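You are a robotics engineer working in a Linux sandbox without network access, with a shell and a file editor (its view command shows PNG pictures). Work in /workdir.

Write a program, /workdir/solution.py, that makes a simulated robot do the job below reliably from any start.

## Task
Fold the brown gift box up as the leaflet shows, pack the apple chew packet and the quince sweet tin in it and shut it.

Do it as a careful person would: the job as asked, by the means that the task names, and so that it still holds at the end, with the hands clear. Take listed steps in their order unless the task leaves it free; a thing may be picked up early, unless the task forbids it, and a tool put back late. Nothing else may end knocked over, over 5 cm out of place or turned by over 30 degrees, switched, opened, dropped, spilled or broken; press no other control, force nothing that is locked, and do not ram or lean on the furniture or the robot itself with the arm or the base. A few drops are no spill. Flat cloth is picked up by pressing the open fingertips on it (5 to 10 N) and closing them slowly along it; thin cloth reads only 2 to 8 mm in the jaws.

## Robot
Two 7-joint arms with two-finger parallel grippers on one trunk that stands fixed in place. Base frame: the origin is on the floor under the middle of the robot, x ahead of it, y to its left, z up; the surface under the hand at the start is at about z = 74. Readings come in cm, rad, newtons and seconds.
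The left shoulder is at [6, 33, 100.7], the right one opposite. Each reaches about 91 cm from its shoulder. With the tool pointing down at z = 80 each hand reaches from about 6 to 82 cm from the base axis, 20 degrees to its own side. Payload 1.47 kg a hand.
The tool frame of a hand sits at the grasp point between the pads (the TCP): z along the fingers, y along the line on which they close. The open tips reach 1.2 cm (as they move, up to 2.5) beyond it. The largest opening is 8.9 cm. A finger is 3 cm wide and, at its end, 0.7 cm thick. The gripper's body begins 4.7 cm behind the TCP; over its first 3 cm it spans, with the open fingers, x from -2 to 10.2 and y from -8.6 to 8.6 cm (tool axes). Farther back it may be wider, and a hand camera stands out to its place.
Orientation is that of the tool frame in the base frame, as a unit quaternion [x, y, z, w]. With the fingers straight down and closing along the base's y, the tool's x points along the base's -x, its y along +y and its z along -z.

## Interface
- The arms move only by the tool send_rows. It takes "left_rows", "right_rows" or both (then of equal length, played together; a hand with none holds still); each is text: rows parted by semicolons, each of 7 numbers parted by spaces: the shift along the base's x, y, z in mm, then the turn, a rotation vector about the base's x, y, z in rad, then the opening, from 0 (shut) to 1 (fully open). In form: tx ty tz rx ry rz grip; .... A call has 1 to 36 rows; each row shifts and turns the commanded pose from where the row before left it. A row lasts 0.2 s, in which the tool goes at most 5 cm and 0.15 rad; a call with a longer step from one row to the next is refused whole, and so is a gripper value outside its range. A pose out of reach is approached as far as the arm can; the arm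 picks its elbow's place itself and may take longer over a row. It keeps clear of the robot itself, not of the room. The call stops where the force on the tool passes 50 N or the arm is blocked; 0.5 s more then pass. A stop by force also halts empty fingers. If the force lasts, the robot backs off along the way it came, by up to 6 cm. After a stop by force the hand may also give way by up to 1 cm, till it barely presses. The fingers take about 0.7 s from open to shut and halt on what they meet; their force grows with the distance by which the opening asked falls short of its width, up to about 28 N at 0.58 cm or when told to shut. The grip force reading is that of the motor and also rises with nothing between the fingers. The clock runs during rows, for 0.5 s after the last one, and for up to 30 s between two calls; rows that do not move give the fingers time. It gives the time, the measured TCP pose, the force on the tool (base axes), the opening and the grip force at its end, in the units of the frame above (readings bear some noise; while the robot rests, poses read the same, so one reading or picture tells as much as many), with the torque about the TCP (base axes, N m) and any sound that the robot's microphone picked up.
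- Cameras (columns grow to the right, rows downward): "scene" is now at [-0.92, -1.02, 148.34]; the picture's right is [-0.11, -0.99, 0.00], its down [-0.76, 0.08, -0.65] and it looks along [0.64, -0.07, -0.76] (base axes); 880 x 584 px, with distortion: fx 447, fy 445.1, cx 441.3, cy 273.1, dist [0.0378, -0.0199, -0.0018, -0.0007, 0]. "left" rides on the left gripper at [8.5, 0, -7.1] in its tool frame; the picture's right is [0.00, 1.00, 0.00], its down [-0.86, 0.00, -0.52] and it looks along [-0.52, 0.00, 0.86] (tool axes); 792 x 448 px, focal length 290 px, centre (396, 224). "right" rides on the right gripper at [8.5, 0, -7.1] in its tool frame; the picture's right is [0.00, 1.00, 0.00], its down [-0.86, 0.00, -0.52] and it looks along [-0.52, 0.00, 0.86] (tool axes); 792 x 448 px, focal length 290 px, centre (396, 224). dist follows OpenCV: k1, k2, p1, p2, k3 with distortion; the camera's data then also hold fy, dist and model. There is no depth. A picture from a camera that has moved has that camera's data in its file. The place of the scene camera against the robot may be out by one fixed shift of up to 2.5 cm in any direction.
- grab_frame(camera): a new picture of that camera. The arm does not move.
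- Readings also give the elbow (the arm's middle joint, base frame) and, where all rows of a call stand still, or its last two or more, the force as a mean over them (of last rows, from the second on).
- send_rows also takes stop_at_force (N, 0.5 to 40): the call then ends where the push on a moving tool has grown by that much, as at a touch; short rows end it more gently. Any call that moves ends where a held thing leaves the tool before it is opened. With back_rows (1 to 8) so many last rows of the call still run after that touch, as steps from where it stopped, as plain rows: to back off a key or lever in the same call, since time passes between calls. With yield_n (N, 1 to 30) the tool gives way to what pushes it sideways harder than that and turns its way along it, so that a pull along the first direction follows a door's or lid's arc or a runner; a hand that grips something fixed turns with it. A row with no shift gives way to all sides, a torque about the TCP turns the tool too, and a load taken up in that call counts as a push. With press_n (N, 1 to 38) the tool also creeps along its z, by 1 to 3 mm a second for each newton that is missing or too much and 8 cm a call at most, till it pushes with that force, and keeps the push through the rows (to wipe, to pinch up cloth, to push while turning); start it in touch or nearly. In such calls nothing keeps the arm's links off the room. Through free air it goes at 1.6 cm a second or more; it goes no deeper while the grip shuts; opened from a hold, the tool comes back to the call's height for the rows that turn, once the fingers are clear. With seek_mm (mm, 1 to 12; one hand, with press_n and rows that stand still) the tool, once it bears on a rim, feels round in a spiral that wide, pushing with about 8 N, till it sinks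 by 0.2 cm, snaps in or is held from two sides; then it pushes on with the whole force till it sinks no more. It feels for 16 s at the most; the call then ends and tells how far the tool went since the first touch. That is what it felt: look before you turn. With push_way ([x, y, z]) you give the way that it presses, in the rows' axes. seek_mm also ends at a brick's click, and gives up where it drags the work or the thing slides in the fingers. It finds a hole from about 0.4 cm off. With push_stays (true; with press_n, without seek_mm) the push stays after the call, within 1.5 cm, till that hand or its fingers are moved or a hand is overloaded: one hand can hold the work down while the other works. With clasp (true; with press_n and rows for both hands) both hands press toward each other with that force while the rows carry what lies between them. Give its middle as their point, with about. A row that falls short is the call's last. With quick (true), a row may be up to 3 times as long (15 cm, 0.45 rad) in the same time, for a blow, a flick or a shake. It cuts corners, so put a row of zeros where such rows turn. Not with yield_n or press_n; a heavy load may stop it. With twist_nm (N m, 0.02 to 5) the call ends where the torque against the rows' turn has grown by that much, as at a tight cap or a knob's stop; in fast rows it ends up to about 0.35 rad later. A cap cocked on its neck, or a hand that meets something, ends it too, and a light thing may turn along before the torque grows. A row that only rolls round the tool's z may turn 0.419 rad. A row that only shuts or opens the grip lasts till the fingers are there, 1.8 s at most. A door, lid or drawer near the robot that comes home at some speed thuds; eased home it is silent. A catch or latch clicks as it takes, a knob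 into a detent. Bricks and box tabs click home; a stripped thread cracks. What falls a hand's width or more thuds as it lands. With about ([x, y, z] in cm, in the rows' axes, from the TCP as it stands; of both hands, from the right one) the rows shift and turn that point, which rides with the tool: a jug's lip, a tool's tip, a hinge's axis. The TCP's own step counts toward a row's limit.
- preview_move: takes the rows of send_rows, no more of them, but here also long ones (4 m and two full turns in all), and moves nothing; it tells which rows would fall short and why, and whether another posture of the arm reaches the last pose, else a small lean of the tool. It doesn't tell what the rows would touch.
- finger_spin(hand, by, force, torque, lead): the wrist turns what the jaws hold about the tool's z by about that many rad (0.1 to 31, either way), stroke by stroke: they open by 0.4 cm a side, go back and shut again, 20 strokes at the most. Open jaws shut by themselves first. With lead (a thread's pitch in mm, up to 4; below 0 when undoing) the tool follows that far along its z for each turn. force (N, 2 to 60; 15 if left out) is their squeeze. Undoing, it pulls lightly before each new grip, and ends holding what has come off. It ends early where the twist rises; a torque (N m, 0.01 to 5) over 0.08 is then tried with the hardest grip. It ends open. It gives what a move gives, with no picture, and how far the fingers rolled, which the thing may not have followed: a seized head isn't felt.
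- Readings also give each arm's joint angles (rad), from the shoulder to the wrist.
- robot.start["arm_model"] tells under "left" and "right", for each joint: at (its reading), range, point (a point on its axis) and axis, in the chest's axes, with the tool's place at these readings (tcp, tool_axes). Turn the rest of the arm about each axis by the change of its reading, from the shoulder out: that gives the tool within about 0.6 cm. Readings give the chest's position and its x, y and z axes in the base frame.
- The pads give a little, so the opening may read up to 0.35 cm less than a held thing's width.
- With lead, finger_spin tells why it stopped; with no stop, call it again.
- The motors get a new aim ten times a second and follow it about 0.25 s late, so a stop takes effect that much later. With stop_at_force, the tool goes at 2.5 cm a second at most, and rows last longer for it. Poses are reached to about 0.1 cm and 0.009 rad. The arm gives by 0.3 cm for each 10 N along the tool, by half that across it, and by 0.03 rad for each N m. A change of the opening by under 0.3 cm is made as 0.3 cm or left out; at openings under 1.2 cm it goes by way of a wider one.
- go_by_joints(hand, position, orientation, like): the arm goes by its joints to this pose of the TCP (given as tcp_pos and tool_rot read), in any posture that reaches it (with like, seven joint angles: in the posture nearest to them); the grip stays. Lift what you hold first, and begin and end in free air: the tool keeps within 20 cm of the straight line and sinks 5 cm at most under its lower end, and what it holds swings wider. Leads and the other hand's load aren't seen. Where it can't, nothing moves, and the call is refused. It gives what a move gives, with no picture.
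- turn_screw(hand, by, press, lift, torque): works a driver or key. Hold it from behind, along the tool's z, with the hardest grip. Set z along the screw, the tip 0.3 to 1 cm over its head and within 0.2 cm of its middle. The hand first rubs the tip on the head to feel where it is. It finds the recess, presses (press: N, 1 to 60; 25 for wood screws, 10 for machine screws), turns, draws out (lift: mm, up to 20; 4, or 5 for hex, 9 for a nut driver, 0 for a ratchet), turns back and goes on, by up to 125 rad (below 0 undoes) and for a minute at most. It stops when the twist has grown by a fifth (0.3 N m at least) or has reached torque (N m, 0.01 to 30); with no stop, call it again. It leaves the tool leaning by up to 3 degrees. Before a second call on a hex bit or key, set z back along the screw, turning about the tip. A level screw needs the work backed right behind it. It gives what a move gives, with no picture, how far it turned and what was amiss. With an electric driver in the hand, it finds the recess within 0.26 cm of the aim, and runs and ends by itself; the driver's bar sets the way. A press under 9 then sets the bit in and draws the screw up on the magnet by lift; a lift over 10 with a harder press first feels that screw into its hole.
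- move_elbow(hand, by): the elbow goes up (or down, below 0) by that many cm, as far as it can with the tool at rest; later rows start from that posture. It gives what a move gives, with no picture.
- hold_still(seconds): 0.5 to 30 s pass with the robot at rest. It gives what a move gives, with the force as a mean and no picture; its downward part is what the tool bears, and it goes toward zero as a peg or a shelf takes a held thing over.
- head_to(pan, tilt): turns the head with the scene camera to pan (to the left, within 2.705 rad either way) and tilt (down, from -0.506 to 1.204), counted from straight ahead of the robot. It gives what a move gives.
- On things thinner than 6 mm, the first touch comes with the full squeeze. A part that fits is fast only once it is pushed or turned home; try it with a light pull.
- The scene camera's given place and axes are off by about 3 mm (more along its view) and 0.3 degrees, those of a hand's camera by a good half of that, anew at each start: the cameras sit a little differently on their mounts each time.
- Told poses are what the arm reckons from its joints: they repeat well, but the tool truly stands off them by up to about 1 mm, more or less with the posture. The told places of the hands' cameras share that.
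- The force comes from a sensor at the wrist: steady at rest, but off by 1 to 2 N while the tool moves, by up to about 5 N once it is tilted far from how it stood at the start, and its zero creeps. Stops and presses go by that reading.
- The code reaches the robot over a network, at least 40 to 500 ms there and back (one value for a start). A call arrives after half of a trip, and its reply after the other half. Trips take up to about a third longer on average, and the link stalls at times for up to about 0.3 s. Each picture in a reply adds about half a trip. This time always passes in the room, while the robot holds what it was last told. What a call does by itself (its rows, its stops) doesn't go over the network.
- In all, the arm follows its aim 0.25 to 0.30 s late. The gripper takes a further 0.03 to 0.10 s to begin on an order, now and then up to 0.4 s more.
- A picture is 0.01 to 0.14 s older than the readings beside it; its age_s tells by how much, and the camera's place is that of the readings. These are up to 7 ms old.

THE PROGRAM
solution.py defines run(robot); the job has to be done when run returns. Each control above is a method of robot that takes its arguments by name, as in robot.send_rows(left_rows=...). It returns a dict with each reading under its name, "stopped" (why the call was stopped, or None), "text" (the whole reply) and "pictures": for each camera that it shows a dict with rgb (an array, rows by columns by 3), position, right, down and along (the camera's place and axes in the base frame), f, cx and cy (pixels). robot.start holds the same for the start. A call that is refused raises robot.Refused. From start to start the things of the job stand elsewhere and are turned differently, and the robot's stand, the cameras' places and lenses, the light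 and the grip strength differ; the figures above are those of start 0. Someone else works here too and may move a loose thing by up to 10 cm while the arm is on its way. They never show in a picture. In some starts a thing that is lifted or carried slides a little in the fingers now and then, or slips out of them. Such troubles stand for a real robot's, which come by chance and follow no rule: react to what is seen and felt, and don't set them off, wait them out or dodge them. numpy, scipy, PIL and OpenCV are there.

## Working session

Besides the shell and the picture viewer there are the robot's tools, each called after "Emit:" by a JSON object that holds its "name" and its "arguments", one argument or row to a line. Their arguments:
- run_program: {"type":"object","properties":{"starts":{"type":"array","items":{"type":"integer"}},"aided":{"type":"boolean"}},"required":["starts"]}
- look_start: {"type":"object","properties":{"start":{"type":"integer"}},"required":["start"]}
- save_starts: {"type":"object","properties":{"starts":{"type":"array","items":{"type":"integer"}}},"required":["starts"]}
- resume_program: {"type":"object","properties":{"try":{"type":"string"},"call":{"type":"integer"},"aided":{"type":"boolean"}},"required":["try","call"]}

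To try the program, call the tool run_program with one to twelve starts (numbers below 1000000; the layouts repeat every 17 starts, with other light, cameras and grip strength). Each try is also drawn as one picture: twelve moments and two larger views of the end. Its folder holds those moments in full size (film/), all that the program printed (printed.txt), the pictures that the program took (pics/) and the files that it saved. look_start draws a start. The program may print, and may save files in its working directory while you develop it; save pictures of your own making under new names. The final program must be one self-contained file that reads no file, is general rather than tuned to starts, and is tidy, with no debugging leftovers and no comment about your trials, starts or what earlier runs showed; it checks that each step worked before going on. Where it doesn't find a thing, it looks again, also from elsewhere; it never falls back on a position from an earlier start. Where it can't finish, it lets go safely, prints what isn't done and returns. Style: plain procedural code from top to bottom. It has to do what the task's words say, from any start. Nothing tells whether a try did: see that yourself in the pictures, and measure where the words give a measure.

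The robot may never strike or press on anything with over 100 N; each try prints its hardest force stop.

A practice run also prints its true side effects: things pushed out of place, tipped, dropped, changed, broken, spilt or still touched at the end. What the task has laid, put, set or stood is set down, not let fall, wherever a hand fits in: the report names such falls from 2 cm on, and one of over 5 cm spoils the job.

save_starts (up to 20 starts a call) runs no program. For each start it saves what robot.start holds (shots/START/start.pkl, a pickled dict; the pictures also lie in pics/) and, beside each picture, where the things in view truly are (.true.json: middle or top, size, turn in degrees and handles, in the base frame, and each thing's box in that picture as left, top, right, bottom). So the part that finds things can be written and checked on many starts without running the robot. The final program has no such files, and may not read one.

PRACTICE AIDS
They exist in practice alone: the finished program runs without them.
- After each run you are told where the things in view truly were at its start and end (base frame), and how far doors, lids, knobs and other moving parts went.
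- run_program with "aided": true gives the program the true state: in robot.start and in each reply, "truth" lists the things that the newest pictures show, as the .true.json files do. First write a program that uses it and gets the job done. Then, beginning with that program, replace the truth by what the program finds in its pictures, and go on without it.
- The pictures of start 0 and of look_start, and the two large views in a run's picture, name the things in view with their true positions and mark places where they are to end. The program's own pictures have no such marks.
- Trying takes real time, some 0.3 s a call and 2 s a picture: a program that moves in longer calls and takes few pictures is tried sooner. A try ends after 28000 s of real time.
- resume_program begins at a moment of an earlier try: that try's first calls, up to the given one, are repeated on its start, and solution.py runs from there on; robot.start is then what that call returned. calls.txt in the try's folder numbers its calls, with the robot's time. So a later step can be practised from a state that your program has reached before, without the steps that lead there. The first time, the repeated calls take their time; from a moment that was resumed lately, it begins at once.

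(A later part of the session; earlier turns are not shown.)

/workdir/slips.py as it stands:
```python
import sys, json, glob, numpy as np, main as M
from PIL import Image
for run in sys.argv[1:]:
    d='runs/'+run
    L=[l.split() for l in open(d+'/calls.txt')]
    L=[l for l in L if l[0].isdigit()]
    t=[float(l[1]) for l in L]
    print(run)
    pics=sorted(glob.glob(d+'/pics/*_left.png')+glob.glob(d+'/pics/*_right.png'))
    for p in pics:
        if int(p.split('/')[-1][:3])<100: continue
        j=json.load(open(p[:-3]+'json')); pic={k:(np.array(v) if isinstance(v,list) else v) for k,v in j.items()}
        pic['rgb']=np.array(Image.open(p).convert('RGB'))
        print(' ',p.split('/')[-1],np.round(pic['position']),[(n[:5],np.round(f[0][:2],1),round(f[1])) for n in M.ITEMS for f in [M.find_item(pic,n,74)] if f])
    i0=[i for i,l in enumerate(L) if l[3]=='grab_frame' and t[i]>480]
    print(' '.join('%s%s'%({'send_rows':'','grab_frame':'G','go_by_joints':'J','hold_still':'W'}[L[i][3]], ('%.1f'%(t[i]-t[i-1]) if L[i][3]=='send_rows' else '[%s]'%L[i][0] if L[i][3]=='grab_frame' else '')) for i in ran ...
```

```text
truly, at the end (base frame, cm): brown gift box middle [54.2, -0.7, 74.1], turned -90.0 degrees; apple chew packet middle [54.7, -0.5, 75.2], turned -90.0 degrees; brown gift box inside top [54.6, -0.7, 74.3], turned -90.0 degrees; quince sweet tin middle [54.6, -0.7, 77.0], turned 90.0 degrees; brown gift box right wall top middle [54.1, -9.2, 80.3], turned to 88.4 degrees (shut 90.0, open 0.0); brown gift box left wall top middle [54.2, 7.8, 80.2], turned to 93.0 degrees (shut 90.0, open 0.0); brown gift box right front ear middle [51.1, -9.2, 77.1], turned to 89.5 degrees (shut 90.0, open 0.0); brown gift box right outer wall middle [54.1, -9.5, 77.2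], turned to 89.5 degrees (shut 90.0, open 0.0); brown gift box right inner wall middle [54.1, -8.8, 77.3], turned to 90.9 degrees (shut 90.0, open 0.0); brown gift box right lid wing middle [54.2, -8.1, 77.8], turned to 97.8 degrees (shut 90.0, open 0.0); brown gift box left front ear middle [51.1, 7.8, 77.1], turned to 89.5 degrees (shut 90.0, open 0.0); brown gift box left outer wall middle [54.2, 8.2, 77.2], turned to 89.6 degrees (shut 90.0, open 0.0); brown gift box left inner wall middle [54.2, 7.5, 77.2], turned to 86.3 degrees (shut 90.0, open 0.0); brown gift box left lid wing middle [54.3, 6.7, 77.8], turned to 99.0 degrees (shut 90.0, open 0.0); brown gift box left back ear middle [57.2, 7.8, 77.0], turned to 89.5 degrees (shut 90.0, open 0.0); brown gift box lid middle [54.2, -0.7, 80.0], turned to 91.4 degrees (shut 90.0, open 0.0)
truly, parts that move: brown gift box right inner wall turns from 90 (shut) to 0 (open) degrees: 0 at the start, 0 to 119.9 on the way, 90.9 at the end; brown gift box right wall top turns from 90 (shut) to 0 (open) degrees: 0 at the start, -0.2 to 94 on the way, 88.4 at the end; brown gift box right outer wall turns from 90 (shut) to 0 (open) degrees: -0 at the start, -0 to 90.5 on the way, 89.5 at the end; brown gift box right back ear turns from 90 (shut) to 0 (open) degrees: 0 at the start, -17 to 140.6 on the way, 89.5 at the end; brown gift box left front ear turns from 90 (shut) to 0 (open) degrees: -0 at the start, -0 to 141.8 on the way, 89.5 at the end; brown gift box right lid wing turns from 90 (shut) to 0 (open) degrees: 0 at the start, 0 to 167 on the way, 97.8 at the end; brown gift box right front ear turns from 90 (shut) to 0 (open) degrees: -0 at the start, -0 to 141.4 on the way, 89.5 at the end; brown gift box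 left inner wall turns from 90 (shut) to 0 (open) degrees: 0 at the start, 0 to 106.8 on the way, 86.3 at the end
The box is folded, packed and shut.

start 607: the program ran to its end; ended at 812 s after 339 calls; force stops 0; side effects: none; picture: runs/050_start607/film.png
truly, at the start (base frame, cm): brown gift box middle [58.3, 9.1, 74.1], turned -90.0 degrees; apple chew packet middle [62.5, -31.8, 74.9], turned 147.0 degrees; brown gift box inside top [58.7, 9.2, 74.3], turned -90.0 degrees; quince sweet tin middle [68.5, 36.6, 74.9], turned 13.0 degrees; brown gift box right inner wall middle [58.4, -9.5, 74.1], turned to 0.0 degrees (shut 90.0, open 0.0); brown gift box right wall top middle [58.4, -6.1, 74.1], turned to 0.0 degrees (shut 90.0, open 0.0); brown gift box right outer wall middle [58.4, -2.8, 74.1], turned to -0.0 degrees (shut 90.0, open 0.0); brown gift box right front ear middle [50.0, -1.8, 74.1], turned to -0.0 degrees (shut 90.0, open 0.0); brown gift box right back ear middle [66.7, -1.7, 74.1], turned to 0.0 degrees (shut 90.0, open 0.0); brown gift box front wall middle [49.8, 9.1, 74.1], turned to 0.0 degrees (shut 90.0, open 0.0); brown gift box right lid wing middle [75.1, -0.7, 74.1], turned to 0.0 degrees (shut 90.0, open 0.0); brown gift box back wall middle [66.7, 9.2, 74.1], turned to -0.0 degrees (shut 90.0, open 0.0); brown gift box lid middle [75.0, 9.3, 74.1], turned to -0.0 degrees (shut 90.0, open 0.0); brown gift box left front ear middle [49.9, 19.9, 74.1], turned to -0.0 degrees (shut 90.0, open 0.0); brown gift box left outer wall middle [58.2, 21.0, 74.1], turned to -0.0 degrees (shut 90.0, open 0.0)
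truly, at the end (base frame, cm): brown gift box middle [53.8, -0.2, 74.1], turned -90.0 degrees; apple chew packet middle [54.3, -0.1, 75.2], turned -90.0 degrees; brown gift box inside top [54.2, -0.2, 74.3], turned -90.0 degrees; quince sweet tin middle [54.1, 0.0, 77.0], turned -90.0 degrees; brown gift box right wall top middle [53.9, -8.7, 80.3], turned to 89.8 degrees (shut 90.0, open 0.0); brown gift box left wall top middle [53.8, 8.4, 80.2], turned to 93.0 degrees (shut 90.0, open 0.0); brown gift box right front ear middle [50.8, -8.7, 77.1], turned to 89.5 degrees (shut 90.0, open 0.0); brown gift box right outer wall middle [53.9, -9.0, 77.2], turned to 89.5 degrees (shut 90.0, open 0.0); brown gift box left front ear middle [50.7, 8.3, 77.1], turned to 89.5 degrees (shut 90.0, open 0.0); brown gift box left outer wall middle [53.8, 8.7, 77.2], turned to 89.6 degrees (shut 90.0, open 0.0); brown gift box right inner wall middle [53.9, -8.3, 77.3], turned to 89.5 degrees (shut 90.0, open 0.0); brown gift box right lid wing middle [54.0, -7.6, 77.8], turned to 97.7 degrees (shut 90.0, open 0.0); brown gift box left inner wall middle [53.8, 8.0, 77.2], turned to 86.3 degrees (shut 90.0, open 0.0); brown gift box left lid wing middle [53.9, 7.3, 77.8], turned to 96.9 degrees (shut 90.0, open 0.0); brown gift box left back ear middle [56.7, 8.4, 77.0], turned to 89.5 degrees (shut 90.0, open 0.0); brown gift box lid middle [53.9, -0.2, 80.0], turned to 91.3 degrees (shut 90.0, open 0.0)
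truly, parts that move: brown gift box right inner wall turns from 90 (shut) to 0 (open) degrees: 0 at the start, 0 to 119.7 on the way, 89.5 at the end; brown gift box right wall top turns from 90 (shut) to 0 (open) degrees: 0 at the start, -0.2 to 94.4 on the way, 89.8 at the end; brown gift box right outer wall turns from 90 (shut) to 0 (open) degrees: -0 at the start, -0 to 90.5 on the way, 89.5 at the end; brown gift box right front ear turns from 90 (shut) to 0 (open) degrees: -0 at the start, -0 to 144.1 on the way, 89.5 at the end; brown gift box right back ear turns from 90 (shut) to 0 (open) degrees: 0 at the start, -17.6 to 143.9 on the way, 89.5 at the end; brown gift box front wall turns from 90 (shut) to 0 (open) degrees: 0 at the start, 0 to 127.2 on the way, 89.2 at the end; brown gift box right lid wing turns from 90 (shut) to 0 (open) degrees: 0 at the start, 0 to 166.9 on the way, 97.7 at the end; brown gift box back wall turns from 90 (shut) to 0 (open) degrees: -0 at the start, -0.4 to 144.1 on the way, 91.1 at the end
The box is folded, packed and shut.

start 608: the program ran to its end; ended at 823 s after 323 calls; force stops 0; side effects: none; picture: runs/050_start608/film.png
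truly, at the start (base frame, cm): brown gift box middle [53.3, -3.7, 74.1], turned -85.0 degrees; apple chew packet middle [68.6, -41.5, 74.9], turned 68.0 degrees; brown gift box inside top [53.7, -3.7, 74.3], turned -85.0 degrees; quince sweet tin middle [64.8, 34.1, 74.9], turned 18.0 degrees; brown gift box left inner wall middle [51.7, 14.9, 74.1], turned to 0.0 degrees (shut 90.0, open 0.0); brown gift box left wall top middle [52.0, 11.5, 74.1], turned to 0.0 degrees (shut 90.0, open 0.0); brown gift box left outer wall middle [52.3, 8.2, 74.1], turned to -0.0 degrees (shut 90.0, open 0.0); brown gift box left back ear middle [60.7, 7.8, 74.1], turned to 0.0 degrees (shut 90.0, open 0.0); brown gift box left front ear middle [44.1, 6.4, 74.1], turned to -0.0 degrees (shut 90.0, open 0.0); brown gift box right front ear middle [45.9, -15.2, 74.1], turned to -0.0 degrees (shut 90.0, open 0.0); brown gift box right outer wall middle [54.3, -15.6, 74.1], turned to -0.0 degrees (shut 90.0, open 0.0); brown gift box right wall top middle [54.6, -18.9, 74.1], turned to 0.0 degrees (shut 90.0, open 0.0); brown gift box left lid wing middle [69.2, 7.6, 74.1], turned to 0.0 degrees (shut 90.0, open 0.0); brown gift box right inner wall middle [54.8, -22.2, 74.1], turned to 0.0 degrees (shut 90.0, open 0.0); brown gift box front wall middle [44.9, -4.4, 74.1], turned to 0.0 degrees (shut 90.0, open 0.0); brown gift box back wall middle [61.7, -3.0, 74.1], turned to -0.0 degrees (shut 90.0, open 0.0)
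truly, at the end (base frame, cm): brown gift box middle [53.4, -0.6, 74.1], turned -90.0 degrees; apple chew packet middle [53.9, -0.5, 75.2], turned 90.0 degrees; brown gift box inside top [53.8, -0.6, 74.3], turned -90.0 degrees; quince sweet tin middle [53.9, -0.4, 77.0], turned -90.0 degrees; brown gift box right wall top middle [53.4, -9.1, 80.3], turned to 90.0 degrees (shut 90.0, open 0.0); brown gift box left wall top middle [53.3, 7.9, 80.2], turned to 93.0 degrees (shut 90.0, open 0.0); brown gift box right front ear middle [50.4, -9.2, 77.1], turned to 89.5 degrees (shut 90.0, open 0.0); brown gift box right outer wall middle [53.4, -9.5, 77.2], turned to 89.5 degrees (shut 90.0, open 0.0); brown gift box right inner wall middle [53.4, -8.8, 77.3], turned to 89.3 degrees (shut 90.0, open 0.0); brown gift box right lid wing middle [53.5, -7.9, 77.8], turned to 100.4 degrees (shut 90.0, open 0.0); brown gift box left front ear middle [50.3, 7.9, 77.1], turned to 89.5 degrees (shut 90.0, open 0.0); brown gift box left outer wall middle [53.3, 8.2, 77.2], turned to 89.6 degrees (shut 90.0, open 0.0); brown gift box left inner wall middle [53.3, 7.5, 77.2], turned to 86.3 degrees (shut 90.0, open 0.0); brown gift box left lid wing middle [53.4, 6.8, 77.8], turned to 96.8 degrees (shut 90.0, open 0.0); brown gift box left back ear middle [56.3, 7.9, 77.0], turned to 89.5 degrees (shut 90.0, open 0.0); brown gift box lid middle [53.4, -0.6, 80.0], turned to 91.3 degrees (shut 90.0, open 0.0)
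truly, parts that move: brown gift box left inner wall turns from 90 (shut) to 0 (open) degrees: 0 at the start, 0 to 109.3 on the way, 86.3 at the end; brown gift box left wall top turns from 90 (shut) to 0 (open) degrees: 0 at the start, -0.2 to 99.3 on the way, 93 at the end; brown gift box left outer wall turns from 90 (shut) to 0 (open) degrees: -0 at the start, -0 to 90.5 on the way, 89.6 at the end; brown gift box left back ear turns from 90 (shut) to 0 (open) degrees: 0 at the start, -16.3 to 140.7 on the way, 89.5 at the end; brown gift box left front ear turns from 90 (shut) to 0 (open) degrees: -0 at the start, -0 to 140.6 on the way, 89.5 at the end; brown gift box right front ear turns from 90 (shut) to 0 (open) degrees: -0 at the start, -0 to 139.4 on the way, 89.5 at the end; brown gift box right outer wall turns from 90 (shut) to 0 (open) degrees: -0 at the start, -0.1 to 90.5 on the way, 89.5 at the end; brown gift box right wall top turns from 90 (shut) to 0 (open) degrees: 0 at the start, -0.2 to 93.9 on the way, 90 at the end
While packing the apple chew packet: the apple chew packet is not in the jaws.
The box is folded, packed and shut.

start 609: the program ran to its end; ended at 749 s after 327 calls; force stops 0; side effects: none; picture: runs/050_start609/film.png
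truly, at the start (base frame, cm): brown gift box middle [53.5, 9.8, 74.1], turned -94.0 degrees; apple chew packet middle [63.6, -25.5, 74.9], turned -86.0 degrees; brown gift box inside top [53.9, 9.7, 74.3], turned -94.0 degrees; quince sweet tin middle [69.3, 39.5, 74.9], turned -92.0 degrees; brown gift box left inner wall middle [54.9, 28.3, 74.1], turned to 0.0 degrees (shut 90.0, open 0.0); brown gift box left wall top middle [54.6, 25.0, 74.1], turned to 0.0 degrees (shut 90.0, open 0.0); brown gift box left outer wall middle [54.4, 21.6, 74.1], turned to -0.0 degrees (shut 90.0, open 0.0); brown gift box left front ear middle [46.0, 21.2, 74.1], turned to -0.0 degrees (shut 90.0, open 0.0); brown gift box left back ear middle [62.6, 20.0, 74.1], turned to 0.0 degrees (shut 90.0, open 0.0); brown gift box right front ear middle [44.4, -0.5, 74.1], turned to -0.0 degrees (shut 90.0, open 0.0); brown gift box right inner wall middle [52.1, -8.8, 74.1], turned to 0.0 degrees (shut 90.0, open 0.0); brown gift box right wall top middle [52.4, -5.5, 74.1], turned to 0.0 degrees (shut 90.0, open 0.0); brown gift box right outer wall middle [52.6, -2.1, 74.1], turned to -0.0 degrees (shut 90.0, open 0.0); brown gift box left lid wing middle [71.0, 18.4, 74.1], turned to 0.0 degrees (shut 90.0, open 0.0); brown gift box front wall middle [45.1, 10.4, 74.1], turned to 0.0 degrees (shut 90.0, open 0.0); brown gift box back wall middle [61.9, 9.1, 74.1], turned to -0.0 degrees (shut 90.0, open 0.0)
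truly, at the end (base frame, cm): brown gift box middle [53.8, -0.2, 74.1], turned -90.0 degrees; apple chew packet middle [54.4, 0.0, 75.2], turned -90.0 degrees; brown gift box inside top [54.2, -0.2, 74.3], turned -90.0 degrees; quince sweet tin middle [54.3, -0.1, 77.0], turned -90.0 degrees; brown gift box right wall top middle [53.8, -8.7, 80.3], turned to 89.0 degrees (shut 90.0, open 0.0); brown gift box left wall top middle [53.9, 8.3, 80.2], turned to 92.9 degrees (shut 90.0, open 0.0); brown gift box right front ear middle [50.7, -8.7, 77.1], turned to 89.5 degrees (shut 90.0, open 0.0); brown gift box right outer wall middle [53.8, -9.0, 77.2], turned to 89.5 degrees (shut 90.0, open 0.0); brown gift box left front ear middle [50.8, 8.4, 77.1], turned to 89.5 degrees (shut 90.0, open 0.0); brown gift box left outer wall middle [53.9, 8.7, 77.2], turned to 89.6 degrees (shut 90.0, open 0.0); brown gift box right inner wall middle [53.8, -8.3, 77.3], turned to 90.3 degrees (shut 90.0, open 0.0); brown gift box right lid wing middle [53.9, -7.5, 77.8], turned to 99.8 degrees (shut 90.0, open 0.0); brown gift box left inner wall middle [53.9, 8.0, 77.2], turned to 86.4 degrees (shut 90.0, open 0.0); brown gift box left lid wing middle [54.0, 7.3, 77.8], turned to 96.7 degrees (shut 90.0, open 0.0); brown gift box left back ear middle [56.8, 8.3, 77.0], turned to 89.5 degrees (shut 90.0, open 0.0); brown gift box lid middle [53.9, -0.2, 80.0], turned to 91.3 degrees (shut 90.0, open 0.0)
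truly, parts that move: brown gift box left inner wall turns from 90 (shut) to 0 (open) degrees: 0 at the start, 0 to 110.2 on the way, 86.4 at the end; brown gift box left wall top turns from 90 (shut) to 0 (open) degrees: 0 at the start, -0.2 to 99.3 on the way, 92.9 at the end; brown gift box left outer wall turns from 90 (shut) to 0 (open) degrees: -0 at the start, -0.1 to 90.5 on the way, 89.6 at the end; brown gift box left front ear turns from 90 (shut) to 0 (open) degrees: -0 at the start, -0 to 140.9 on the way, 89.5 at the end; brown gift box left back ear turns from 90 (shut) to 0 (open) degrees: 0 at the start, -19.3 to 140.3 on the way, 89.5 at the end; brown gift box right front ear turns from 90 (shut) to 0 (open) degrees: -0 at the start, -0 to 145.4 on the way, 89.5 at the end; brown gift box right inner wall turns from 90 (shut) to 0 (open) degrees: 0 at the start, 0 to 117.8 on the way, 90.3 at the end; brown gift box right wall top turns from 90 (shut) to 0 (open) degrees: 0 at the start, -0.2 to 94.2 on the way, 89 at the end
The box is folded, packed and shut.

start 610: the program ran to its end; ended at 751 s after 311 calls; force stops 0; side effects: none; picture: runs/050_start610/film.png
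truly, at the start (base frame, cm): brown gift box middle [52.5, 8.5, 74.1], turned -69.0 degrees; apple chew packet middle [62.1, -32.6, 74.9], turned 135.0 degrees; brown gift box inside top [52.9, 8.7, 74.3], turned -69.0 degrees; quince sweet tin middle [68.3, 40.2, 74.9], turned -32.0 degrees; brown gift box right front ear middle [48.7, -4.6, 74.1], turned to -0.0 degrees (shut 90.0, open 0.0); brown gift box front wall middle [44.7, 5.5, 74.1], turned to 0.0 degrees (shut 90.0, open 0.0); brown gift box right outer wall middle [56.9, -2.6, 74.1], turned to -0.0 degrees (shut 90.0, open 0.0); brown gift box right wall top middle [58.1, -5.7, 74.1], turned to 0.0 degrees (shut 90.0, open 0.0); brown gift box right inner wall middle [59.3, -8.8, 74.1], turned to 0.0 degrees (shut 90.0, open 0.0); brown gift box left front ear middle [40.8, 15.6, 74.1], turned to -0.0 degrees (shut 90.0, open 0.0)
truly, at the end (base frame, cm): brown gift box middle [53.8, -0.5, 74.1], turned -90.0 degrees; apple chew packet middle [54.5, -0.4, 75.2], turned 90.0 degrees; brown gift box inside top [54.2, -0.5, 74.3], turned -90.0 degrees; quince sweet tin middle [54.4, -0.6, 77.0], turned -90.0 degrees; brown gift box right wall top middle [53.8, -9.0, 80.3], turned to 88.3 degrees (shut 90.0, open 0.0); brown gift box left wall top middle [53.8, 8.0, 80.2], turned to 93.1 degrees (shut 90.0, open 0.0); brown gift box right front ear middle [50.7, -9.0, 77.1], turned to 89.5 degrees (shut 90.0, open 0.0); brown gift box right outer wall middle [53.8, -9.4, 77.2], turned to 89.5 degrees (shut 90.0, open 0.0); brown gift box right inner wall middle [53.8, -8.7, 77.3], turned to 91.0 degrees (shut 90.0, open 0.0); brown gift box right lid wing middle [53.9, -7.9, 77.8], turned to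 99.1 degrees (shut 90.0, open 0.0); brown gift box left front ear middle [50.8, 8.0, 77.1], turned to 89.5 degrees (shut 90.0, open 0.0); brown gift box left outer wall middle [53.8, 8.3, 77.2], turned to 89.6 degrees (shut 90.0, open 0.0); brown gift box left inner wall middle [53.8, 7.6, 77.2], turned to 86.2 degrees (shut 90.0, open 0.0); brown gift box left lid wing middle [53.9, 6.8, 77.8], turned to 98.7 degrees (shut 90.0, open 0.0); brown gift box left back ear middle [56.8, 8.0, 77.0], turned to 89.5 degrees (shut 90.0, open 0.0); brown gift box lid middle [53.9, -0.5, 80.0], turned to 91.4 degrees (shut 90.0, open 0.0)
truly, parts that move: brown gift box right front ear turns from 90 (shut) to 0 (open) degrees: -0 at the start, -0 to 139.8 on the way, 89.5 at the end; brown gift box front wall turns from 90 (shut) to 0 (open) degrees: 0 at the start, 0 to 127.5 on the way, 89.3 at the end; brown gift box right outer wall turns from 90 (shut) to 0 (open) degrees: -0 at the start, -0 to 90.5 on the way, 89.5 at the end; brown gift box right wall top turns from 90 (shut) to 0 (open) degrees: 0 at the start, -0.2 to 93.9 on the way, 88.3 at the end; brown gift box right inner wall turns from 90 (shut) to 0 (open) degrees: 0 at the start, 0 to 119.5 on the way, 91 at the end; brown gift box left front ear turns from 90 (shut) to 0 (open) degrees: -0 at the start, -0 to 142.6 on the way, 89.5 at the end; brown gift box right back ear turns from 90 (shut) to 0 (open) degrees: 0 at the start, -16.4 to 141.3 on the way, 89.5 at the end; brown gift box back wall turns from 90 (shut) to 0 (open) degrees: -0 at the start, -0.4 to 143.6 on the way, 91 at the end
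The box is folded, packed and shut.

start 614: the program ran to its end; ended at 760 s after 329 calls; force stops 0; side effects: none; picture: runs/050_start614/film.png
truly, at the start (base frame, cm): brown gift box middle [58.3, 7.7, 74.1], turned -71.0 degrees; apple chew packet middle [73.6, -29.5, 74.9], turned 94.0 degrees; brown gift box inside top [58.7, 7.8, 74.3], turned -71.0 degrees; quince sweet tin middle [74.1, 39.3, 74.9], turned -118.0 degrees; brown gift box left inner wall middle [52.3, 25.3, 74.1], turned to 0.0 degrees (shut 90.0, open 0.0); brown gift box left wall top middle [53.4, 22.1, 74.1], turned to 0.0 degrees (shut 90.0, open 0.0); brown gift box left outer wall middle [54.5, 18.9, 74.1], turned to -0.0 degrees (shut 90.0, open 0.0); brown gift box left back ear middle [62.7, 20.6, 74.1], turned to 0.0 degrees (shut 90.0, open 0.0); brown gift box left lid wing middle [71.0, 22.5, 74.1], turned to 0.0 degrees (shut 90.0, open 0.0); brown gift box left front ear middle [46.9, 15.2, 74.1], turned to -0.0 degrees (shut 90.0, open 0.0); brown gift box back wall middle [66.3, 10.4, 74.1], turned to -0.0 degrees (shut 90.0, open 0.0); brown gift box lid middle [74.2, 13.1, 74.1], turned to -0.0 degrees (shut 90.0, open 0.0); brown gift box front wall middle [50.4, 4.9, 74.1], turned to 0.0 degrees (shut 90.0, open 0.0); brown gift box tuck flap middle [81.7, 15.7, 74.1], turned to -0.0 degrees (shut 90.0, open 0.0)
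truly, at the end (base frame, cm): brown gift box middle [54.1, -0.1, 74.1], turned -91.0 degrees; apple chew packet middle [54.8, 0.0, 75.2], turned 89.0 degrees; brown gift box inside top [54.5, -0.1, 74.3], turned -91.0 degrees; quince sweet tin middle [54.7, 0.0, 77.0], turned -92.0 degrees; brown gift box right wall top middle [53.9, -8.6, 80.3], turned to 90.2 degrees (shut 90.0, open 0.0); brown gift box left wall top middle [54.3, 8.4, 80.2], turned to 93.0 degrees (shut 90.0, open 0.0); brown gift box right front ear middle [50.9, -8.5, 77.1], turned to 89.5 degrees (shut 90.0, open 0.0); brown gift box right outer wall middle [53.9, -9.0, 77.2], turned to 89.5 degrees (shut 90.0, open 0.0); brown gift box left front ear middle [51.3, 8.5, 77.1], turned to 89.5 degrees (shut 90.0, open 0.0); brown gift box left outer wall middle [54.3, 8.8, 77.2], turned to 89.6 degrees (shut 90.0, open 0.0); brown gift box right inner wall middle [53.9, -8.2, 77.3], turned to 89.1 degrees (shut 90.0, open 0.0); brown gift box right lid wing middle [54.1, -7.4, 77.8], turned to 99.2 degrees (shut 90.0, open 0.0); brown gift box left inner wall middle [54.3, 8.0, 77.2], turned to 86.3 degrees (shut 90.0, open 0.0); brown gift box left lid wing middle [54.4, 7.2, 77.8], turned to 99.4 degrees (shut 90.0, open 0.0); brown gift box left back ear middle [57.3, 8.3, 77.0], turned to 89.5 degrees (shut 90.0, open 0.0); brown gift box lid middle [54.2, -0.1, 80.0], turned to 91.3 degrees (shut 90.0, open 0.0)
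truly, parts that move: brown gift box left inner wall turns from 90 (shut) to 0 (open) degrees: 0 at the start, 0 to 106.9 on the way, 86.3 at the end; brown gift box left wall top turns from 90 (shut) to 0 (open) degrees: 0 at the start, -0.2 to 99.3 on the way, 93 at the end; brown gift box left outer wall turns from 90 (shut) to 0 (open) degrees: -0 at the start, -0 to 90.5 on the way, 89.6 at the end; brown gift box left back ear turns from 90 (shut) to 0 (open) degrees: 0 at the start, -18.5 to 142.3 on the way, 89.5 at the end; brown gift box left lid wing turns from 90 (shut) to 0 (open) degrees: 0 at the start, 0 to 170.3 on the way, 99.4 at the end; brown gift box left front ear turns from 90 (shut) to 0 (open) degrees: -0 at the start, -0 to 139.2 on the way, 89.5 at the end; brown gift box back wall turns from 90 (shut) to 0 (open) degrees: -0 at the start, -0.3 to 144.5 on the way, 91.1 at the end; brown gift box lid turns from 90 (shut) to 0 (open) degrees: -0 at the start, -45.1 to 91.3 on the way, 91.3 at the end
The box is folded, packed and shut.

start 615: the program ran to its end; ended at 780 s after 323 calls; force stops 0; side effects: none; picture: runs/050_start615/film.png
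truly, at the start (base frame, cm): brown gift box middle [58.5, 4.5, 74.1], turned -94.0 degrees; apple chew packet middle [74.2, -37.3, 74.9], turned -94.0 degrees; brown gift box inside top [58.9, 4.4, 74.3], turned -94.0 degrees; quince sweet tin middle [68.0, 39.0, 74.9], turned -49.0 degrees; brown gift box left front ear middle [51.0, 15.9, 74.1], turned to -0.0 degrees (shut 90.0, open 0.0); brown gift box front wall middle [50.1, 5.1, 74.1], turned to 0.0 degrees (shut 90.0, open 0.0); brown gift box left outer wall middle [59.4, 16.3, 74.1], turned to -0.0 degrees (shut 90.0, open 0.0); brown gift box left wall top middle [59.6, 19.7, 74.1], turned to 0.0 degrees (shut 90.0, open 0.0); brown gift box left inner wall middle [59.8, 23.0, 74.1], turned to 0.0 degrees (shut 90.0, open 0.0); brown gift box right front ear middle [49.5, -5.8, 74.1], turned to -0.0 degrees (shut 90.0, open 0.0); brown gift box left back ear middle [67.6, 14.7, 74.1], turned to 0.0 degrees (shut 90.0, open 0.0); brown gift box back wall middle [67.0, 3.9, 74.1], turned to -0.0 degrees (shut 90.0, open 0.0); brown gift box right outer wall middle [57.7, -7.4, 74.1], turned to -0.0 degrees (shut 90.0, open 0.0); brown gift box right wall top middle [57.5, -10.8, 74.1], turned to 0.0 degrees (shut 90.0, open 0.0)
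truly, at the end (base frame, cm): brown gift box middle [53.8, -0.3, 74.1], turned -90.0 degrees; apple chew packet middle [54.4, -0.4, 75.2], turned -90.0 degrees; brown gift box inside top [54.2, -0.3, 74.3], turned -90.0 degrees; quince sweet tin middle [54.2, -0.3, 77.0], turned -90.0 degrees; brown gift box right wall top middle [53.8, -8.8, 80.3], turned to 88.9 degrees (shut 90.0, open 0.0); brown gift box left wall top middle [53.9, 8.2, 80.2], turned to 93.0 degrees (shut 90.0, open 0.0); brown gift box right front ear middle [50.7, -8.8, 77.1], turned to 89.5 degrees (shut 90.0, open 0.0); brown gift box right outer wall middle [53.8, -9.2, 77.2], turned to 89.5 degrees (shut 90.0, open 0.0); brown gift box left front ear middle [50.8, 8.2, 77.1], turned to 89.5 degrees (shut 90.0, open 0.0); brown gift box left outer wall middle [53.9, 8.6, 77.2], turned to 89.6 degrees (shut 90.0, open 0.0); brown gift box right inner wall middle [53.8, -8.4, 77.3], turned to 90.5 degrees (shut 90.0, open 0.0); brown gift box right lid wing middle [53.9, -7.7, 77.8], turned to 97.9 degrees (shut 90.0, open 0.0); brown gift box left inner wall middle [53.9, 7.8, 77.2], turned to 86.3 degrees (shut 90.0, open 0.0); brown gift box left lid wing middle [54.0, 7.1, 77.8], turned to 98.3 degrees (shut 90.0, open 0.0); brown gift box left back ear middle [56.9, 8.2, 77.0], turned to 89.5 degrees (shut 90.0, open 0.0); brown gift box lid middle [53.9, -0.3, 80.0], turned to 91.3 degrees (shut 90.0, open 0.0)
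truly, parts that move: brown gift box left front ear turns from 90 (shut) to 0 (open) degrees: -0 at the start, -0 to 141.3 on the way, 89.5 at the end; brown gift box front wall turns from 90 (shut) to 0 (open) degrees: 0 at the start, 0 to 127.1 on the way, 89.3 at the end; brown gift box left outer wall turns from 90 (shut) to 0 (open) degrees: -0 at the start, -0 to 90.4 on the way, 89.6 at the end; brown gift box left wall top turns from 90 (shut) to 0 (open) degrees: 0 at the start, -0.2 to 99.2 on the way, 93 at the end; brown gift box left inner wall turns from 90 (shut) to 0 (open) degrees: 0 at the start, 0 to 109.4 on the way, 86.3 at the end; brown gift box right front ear turns from 90 (shut) to 0 (open) degrees: -0 at the start, -0 to 140.7 on the way, 89.5 at the end; brown gift box left back ear turns from 90 (shut) to 0 (open) degrees: 0 at the start, -16.9 to 141.3 on the way, 89.5 at the end; brown gift box back wall turns from 90 (shut) to 0 (open) degrees: -0 at the start, -0.3 to 92.1 on the way, 91.1 at the end
The box is folded, packed and shut.
```

```bash
cd /workdir; cp solution.py good_050.py; for k in 604 605 608; do echo == $k; python slips.py 050_start$k 2>&1 | cut -c1-160 | head -14; done; ls runs/050_start615 runs/050_start615/pics | head -70 | tr '\n' ' '
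```

```text
== 604
050_start604
  275_right.png [ 60. -33. 104.] [('apple', array([ 63.1, -40.5]), 57)]
  277_right.png [ 65. -33.  93.] [('apple', array([ 63. , -40.4]), 57)]
  280_right.png [ 66. -32.  84.] [('apple', array([ 64.5, -35.4]), 58)]
  286_right.png [ 60. -33. 104.] [('apple', array([ 65.2, -34.6]), 58)]
  288_right.png [ 67. -26.  93.] [('apple', array([ 65. , -34.6]), 58)]
  291_right.png [ 68. -27.  84.] [('apple', array([ 65., -35.]), 58)]
  303_right.png [51.  9. 95.] [('apple', array([54.5,  0.1]), 90)]
  309_left.png [ 60.  33. 104.] [('quinc', array([66.2, 30.9]), 153)]
  311_left.png [71. 26. 93.] [('quinc', array([66.2, 30.9]), 153)]
  314_left.png [73. 26. 84.] [('quinc', array([66. , 31.1]), 153)]
  326_left.png [51. -8. 95.] [('quinc', array([55. ,  1.1]), 90)]
J 3.6 1.4 1.2 0.9 1.6 3.7 J G[211] 5.1 4.5 W 3.4 G[216] 6.1 1.8 J 2.2 1.3 1.8 4.0 W 3.2 1.0 2.3 2.3 J 0.8 0.7 1.5 1.2 1.1 W 1.0 1.4 1.3 3.6 J G[241] G[242] 7.9 
== 605
050_start605
  275_right.png [ 60. -33. 104.] [('apple', array([ 65.6, -37.6]), 100)]
  277_right.png [ 61. -30.  93.] [('apple', array([ 65.6, -37.6]), 100)]
  280_right.png [ 63. -30.  84.] [('apple', array([ 65.6, -37.8]), 100)]
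  290_right.png [ 60. -33. 104.] [('apple', array([ 65.5, -37.5]), 100)]
  292_right.png [ 61. -29.  93.] [('apple', array([ 65.5, -37.6]), 99)]
  295_right.png [ 62. -30.  84.] [('apple', array([ 65.5, -37.8]), 99)]
  307_right.png [51.  8. 95.] [('apple', array([54.7, -0. ]), 90)]
  313_left.png [ 60.  33. 104.] [('quinc', array([63. , 34.1]), 84)]
  315_left.png [59. 26. 93.] [('quinc', array([63.1, 34. ]), 84)]
  318_left.png [61. 26. 84.] [('quinc', array([63.1, 34. ]), 84)]
  330_left.png [50. -8. 95.] [('quinc', array([54.7,  1.1]), 89)]
1.0 1.5 3.6 J G[210] 5.3 4.4 W 3.4 G[215] 4.7 1.8 J 2.2 1.4 1.8 4.0 W 2.5 1.0 1.6 2.9 J 0.8 0.8 1.0 1.2 1.2 W 1.0 1.4 1.4 3.6 J G[240] G[241] 8.3 G[243] 3.8 G[2
== 608
050_start608
  276_right.png [ 60. -33. 104.] [('apple', array([ 68.6, -41.5]), 68)]
  278_right.png [ 68. -33.  93.] [('apple', array([ 68.5, -41.6]), 68)]
  281_right.png [ 70. -33.  84.] [('apple', array([ 68.5, -41.6]), 68)]
  292_right.png [ 60. -33. 104.] [('apple', array([ 65.6, -36.9]), 73)]
  294_right.png [ 65. -28.  93.] [('apple', array([ 65.4, -37.1]), 72)]
  297_right.png [ 66. -29.  84.] [('apple', array([ 65.4, -37.1]), 73)]
  309_right.png [50.  8. 95.] [('apple', array([53.9, -0.4]), 90)]
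  315_left.png [ 60.  33. 104.] [('quinc', array([65. , 34.1]), 18)]
  317_left.png [72. 35. 93.] [('quinc', array([65.1, 34.1]), 18)]
  320_left.png [74. 35. 84.] [('quinc', array([64.9, 34.1]), 18)]
  332_left.png [50. -9. 95.] [('quinc', array([54.4,  0.6]), 90)]
1.7 3.9 J G[207] 5.0 4.6 W 3.6 G[212] 6.8 2.1 J 2.2 1.6 2.1 4.1 W 2.6 1.5 1.7 2.6 J 2.3 1.1 1.2 1.4 1.5 W 1.2 1.6 1.6 3.8 J G[237] G[238] 7.7 G[240] 3.5 G[242] 
runs/050_start615: calls.txt film film.png pics printed.txt solution.py  runs/050_start615/pics: 000_left.json 000_left.png 000_right.json 000_right.png 000_scene.json 000_scene.png 005_left.json 005_left.png 006_right.json 006_right.png 012_right.json 012_right.png 013_scene.json 013_scene.png 016_right.json 016_right.png 017_scene.json 017_scene.png 023_scene.json 023_scene.png 027_scene.json 027_scene.png 030_scene.json 030_scene.png 033_scene.json 033_scene.png 043_scene.json 043_scene.png 047_scene.json 047_scene.png 075_scene.json 075_scene.png 076_scene.json 076_scene.png 080_scene.json 080_scene.png 098_scene.json 098_scene.png 099_scene.json 099_scene.png 101_scene.json 101_scene.png 116_scene.json 116_scene.png 118_scene.json 118_scene.png 126_scene.json 126_scene.png 140_scene.json 140_scene.png 151_scene.json 151_scene.png 163_scene.json 163_scene.png 172_scene.json 172_scene.png 174_scene.json 174_scene.png 238_scene.json 238_scene.png 243_scene.json 
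```

View /workdir/runs/050_start615/film.png

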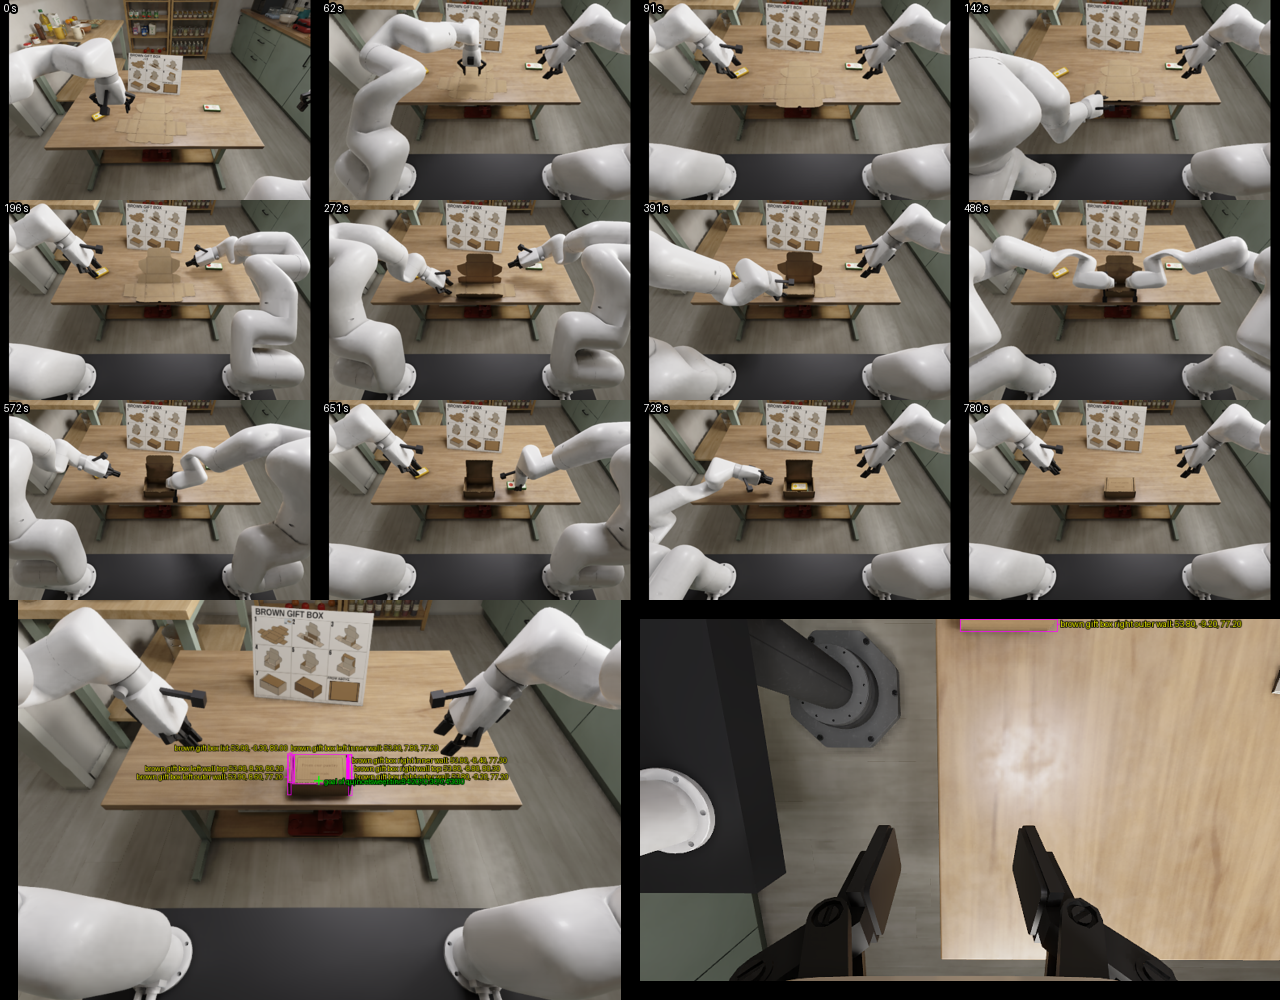

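```bash
cd /workdir; cmp solution.py runs/050_start615/solution.py && echo same; grep -nE "open\(|pickle|truth|import " solution.py; for k in 605 608; do echo == $k; sed -n '279,291p' runs/050_start$k/calls.txt | tr '\n' ';'; echo; done; echo == 603; sed -n '277,290p' runs/050_start603/calls.txt | tr '\n' ';'; cat runs/050_start6*/printed.txt | sort | uniq -c
```

```text
same
7:import re
9:import cv2
10:import numpy as np
11:from scipy.spatial.transform import Rotation
== 605
279 641.4 s grab_frame;280 649.5 s send_rows;281 649.6 s grab_frame;282 653.4 s send_rows;283 653.5 s grab_frame;284 654.7 s send_rows;285 657.7 s send_rows;286 657.8 s grab_frame;287 659.2 s send_rows;288 660.4 s send_rows;289 661.4 s send_rows;290 663.6 s send_rows;291 663.7 s grab_frame;
== 608
279 717.9 s grab_frame;280 720.4 s send_rows;281 720.6 s grab_frame;282 722.8 s send_rows;283 726.8 s send_rows;284 727.0 s grab_frame;285 728.8 s send_rows;286 730.2 s send_rows;287 731.4 s send_rows;288 735.8 s send_rows;289 736.1 s grab_frame;290 743.2 s send_rows;291 746.2 s send_rows;
== 603
277 664.5 s send_rows;278 665.7 s send_rows;279 666.8 s send_rows;280 666.9 s grab_frame;281 668.7 s send_rows;282 670.9 s send_rows;283 672.0 s go_by_joints;284 672.1 s grab_frame;285 680.8 s send_rows;286 680.8 s grab_frame;287 686.0 s send_rows;288 687.6 s send_rows;289 689.5 s send_rows;290 691.6 s send_rows;     12 The box is folded, packed and shut.
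      1 While packing the apple chew packet: the apple chew packet has been moved.
      2 While packing the apple chew packet: the apple chew packet is not in the jaws.
```

```bash
cd /workdir; for k in 605 608; do echo == $k; sed -n '264,300p' runs/050_start$k/calls.txt | awk '{printf "%s:%s:%s ", $1,$2,substr($4,1,4)}'; echo; ls runs/050_start$k/pics | grep png | awk -F_ '$1>268 && $1<312' | tr '\n' ' '; echo; done
```

```text
== 605
264:616.9:send 265:617.9:send 266:618.9:send 267:620.5:send 268:620.6:grab 269:627.6:send 270:632.0:send 271:633.2:send 272:634.2:send 273:635.4:send 274:636.5:send 275:636.6:grab 276:638.3:send 277:640.5:send 278:641.3:go_b 279:641.4:grab 280:649.5:send 281:649.6:grab 282:653.4:send 283:653.5:grab 284:654.7:send 285:657.7:send 286:657.8:grab 287:659.2:send 288:660.4:send 289:661.4:send 290:663.6:send 291:663.7:grab 292:670.6:send 293:674.2:send 294:676.5:send 295:677.8:send 296:679.0:send 297:680.0:send 298:680.1:grab 299:681.8:send 300:684.0:send 
272_scene.png 273_scene.png 275_right.png 277_right.png 280_right.png 288_scene.png 290_right.png 292_right.png 295_right.png 300_scene.png 307_right.png 311_scene.png 
== 608
264:683.9:send 265:685.7:send 266:686.0:grab 267:693.4:send 268:697.2:send 269:699.0:send 270:700.2:send 271:701.6:send 272:702.8:send 273:703.1:grab 274:705.0:send 275:707.5:send 276:708.9:go_b 277:709.2:grab 278:717.6:send 279:717.9:grab 280:720.4:send 281:720.6:grab 282:722.8:send 283:726.8:send 284:727.0:grab 285:728.8:send 286:730.2:send 287:731.4:send 288:735.8:send 289:736.1:grab 290:743.2:send 291:746.2:send 292:748.9:send 293:750.1:send 294:751.5:send 295:752.8:send 296:753.0:grab 297:755.0:send 298:757.5:send 299:759.2:go_b 300:759.5:grab 
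273_scene.png 274_scene.png 276_right.png 278_right.png 281_right.png 290_scene.png 292_right.png 294_right.png 297_right.png 302_scene.png 309_right.png 
```

```bash
cd /workdir; for k in 605 608; do echo == $k; sed -n '239,260p' runs/050_start$k/calls.txt | awk '{printf "%s:%s:%s ", $1,$2,substr($4,1,4)}'; echo; done
```

```text
== 605
239:570.4:go_b 240:570.5:grab 241:574.8:grab 242:583.1:send 243:583.2:grab 244:587.0:send 245:587.1:grab 246:588.3:send 247:591.3:send 248:591.4:grab 249:592.8:send 250:593.8:send 251:594.8:send 252:595.4:send 253:596.8:send 254:598.8:send 255:600.1:go_b 256:600.1:grab 257:607.0:send 258:607.1:grab 259:611.0:send 260:611.0:grab 
== 608
239:640.0:send 240:640.2:grab 241:643.7:send 242:644.0:grab 243:646.1:send 244:650.1:send 245:650.4:grab 246:652.3:send 247:653.5:send 248:654.8:send 249:656.7:send 250:657.9:send 251:659.5:send 252:661.3:send 253:662.8:go_b 254:663.1:grab 255:670.6:send 256:670.8:grab 257:674.4:send 258:674.7:grab 259:675.9:send 260:679.2:send 
```

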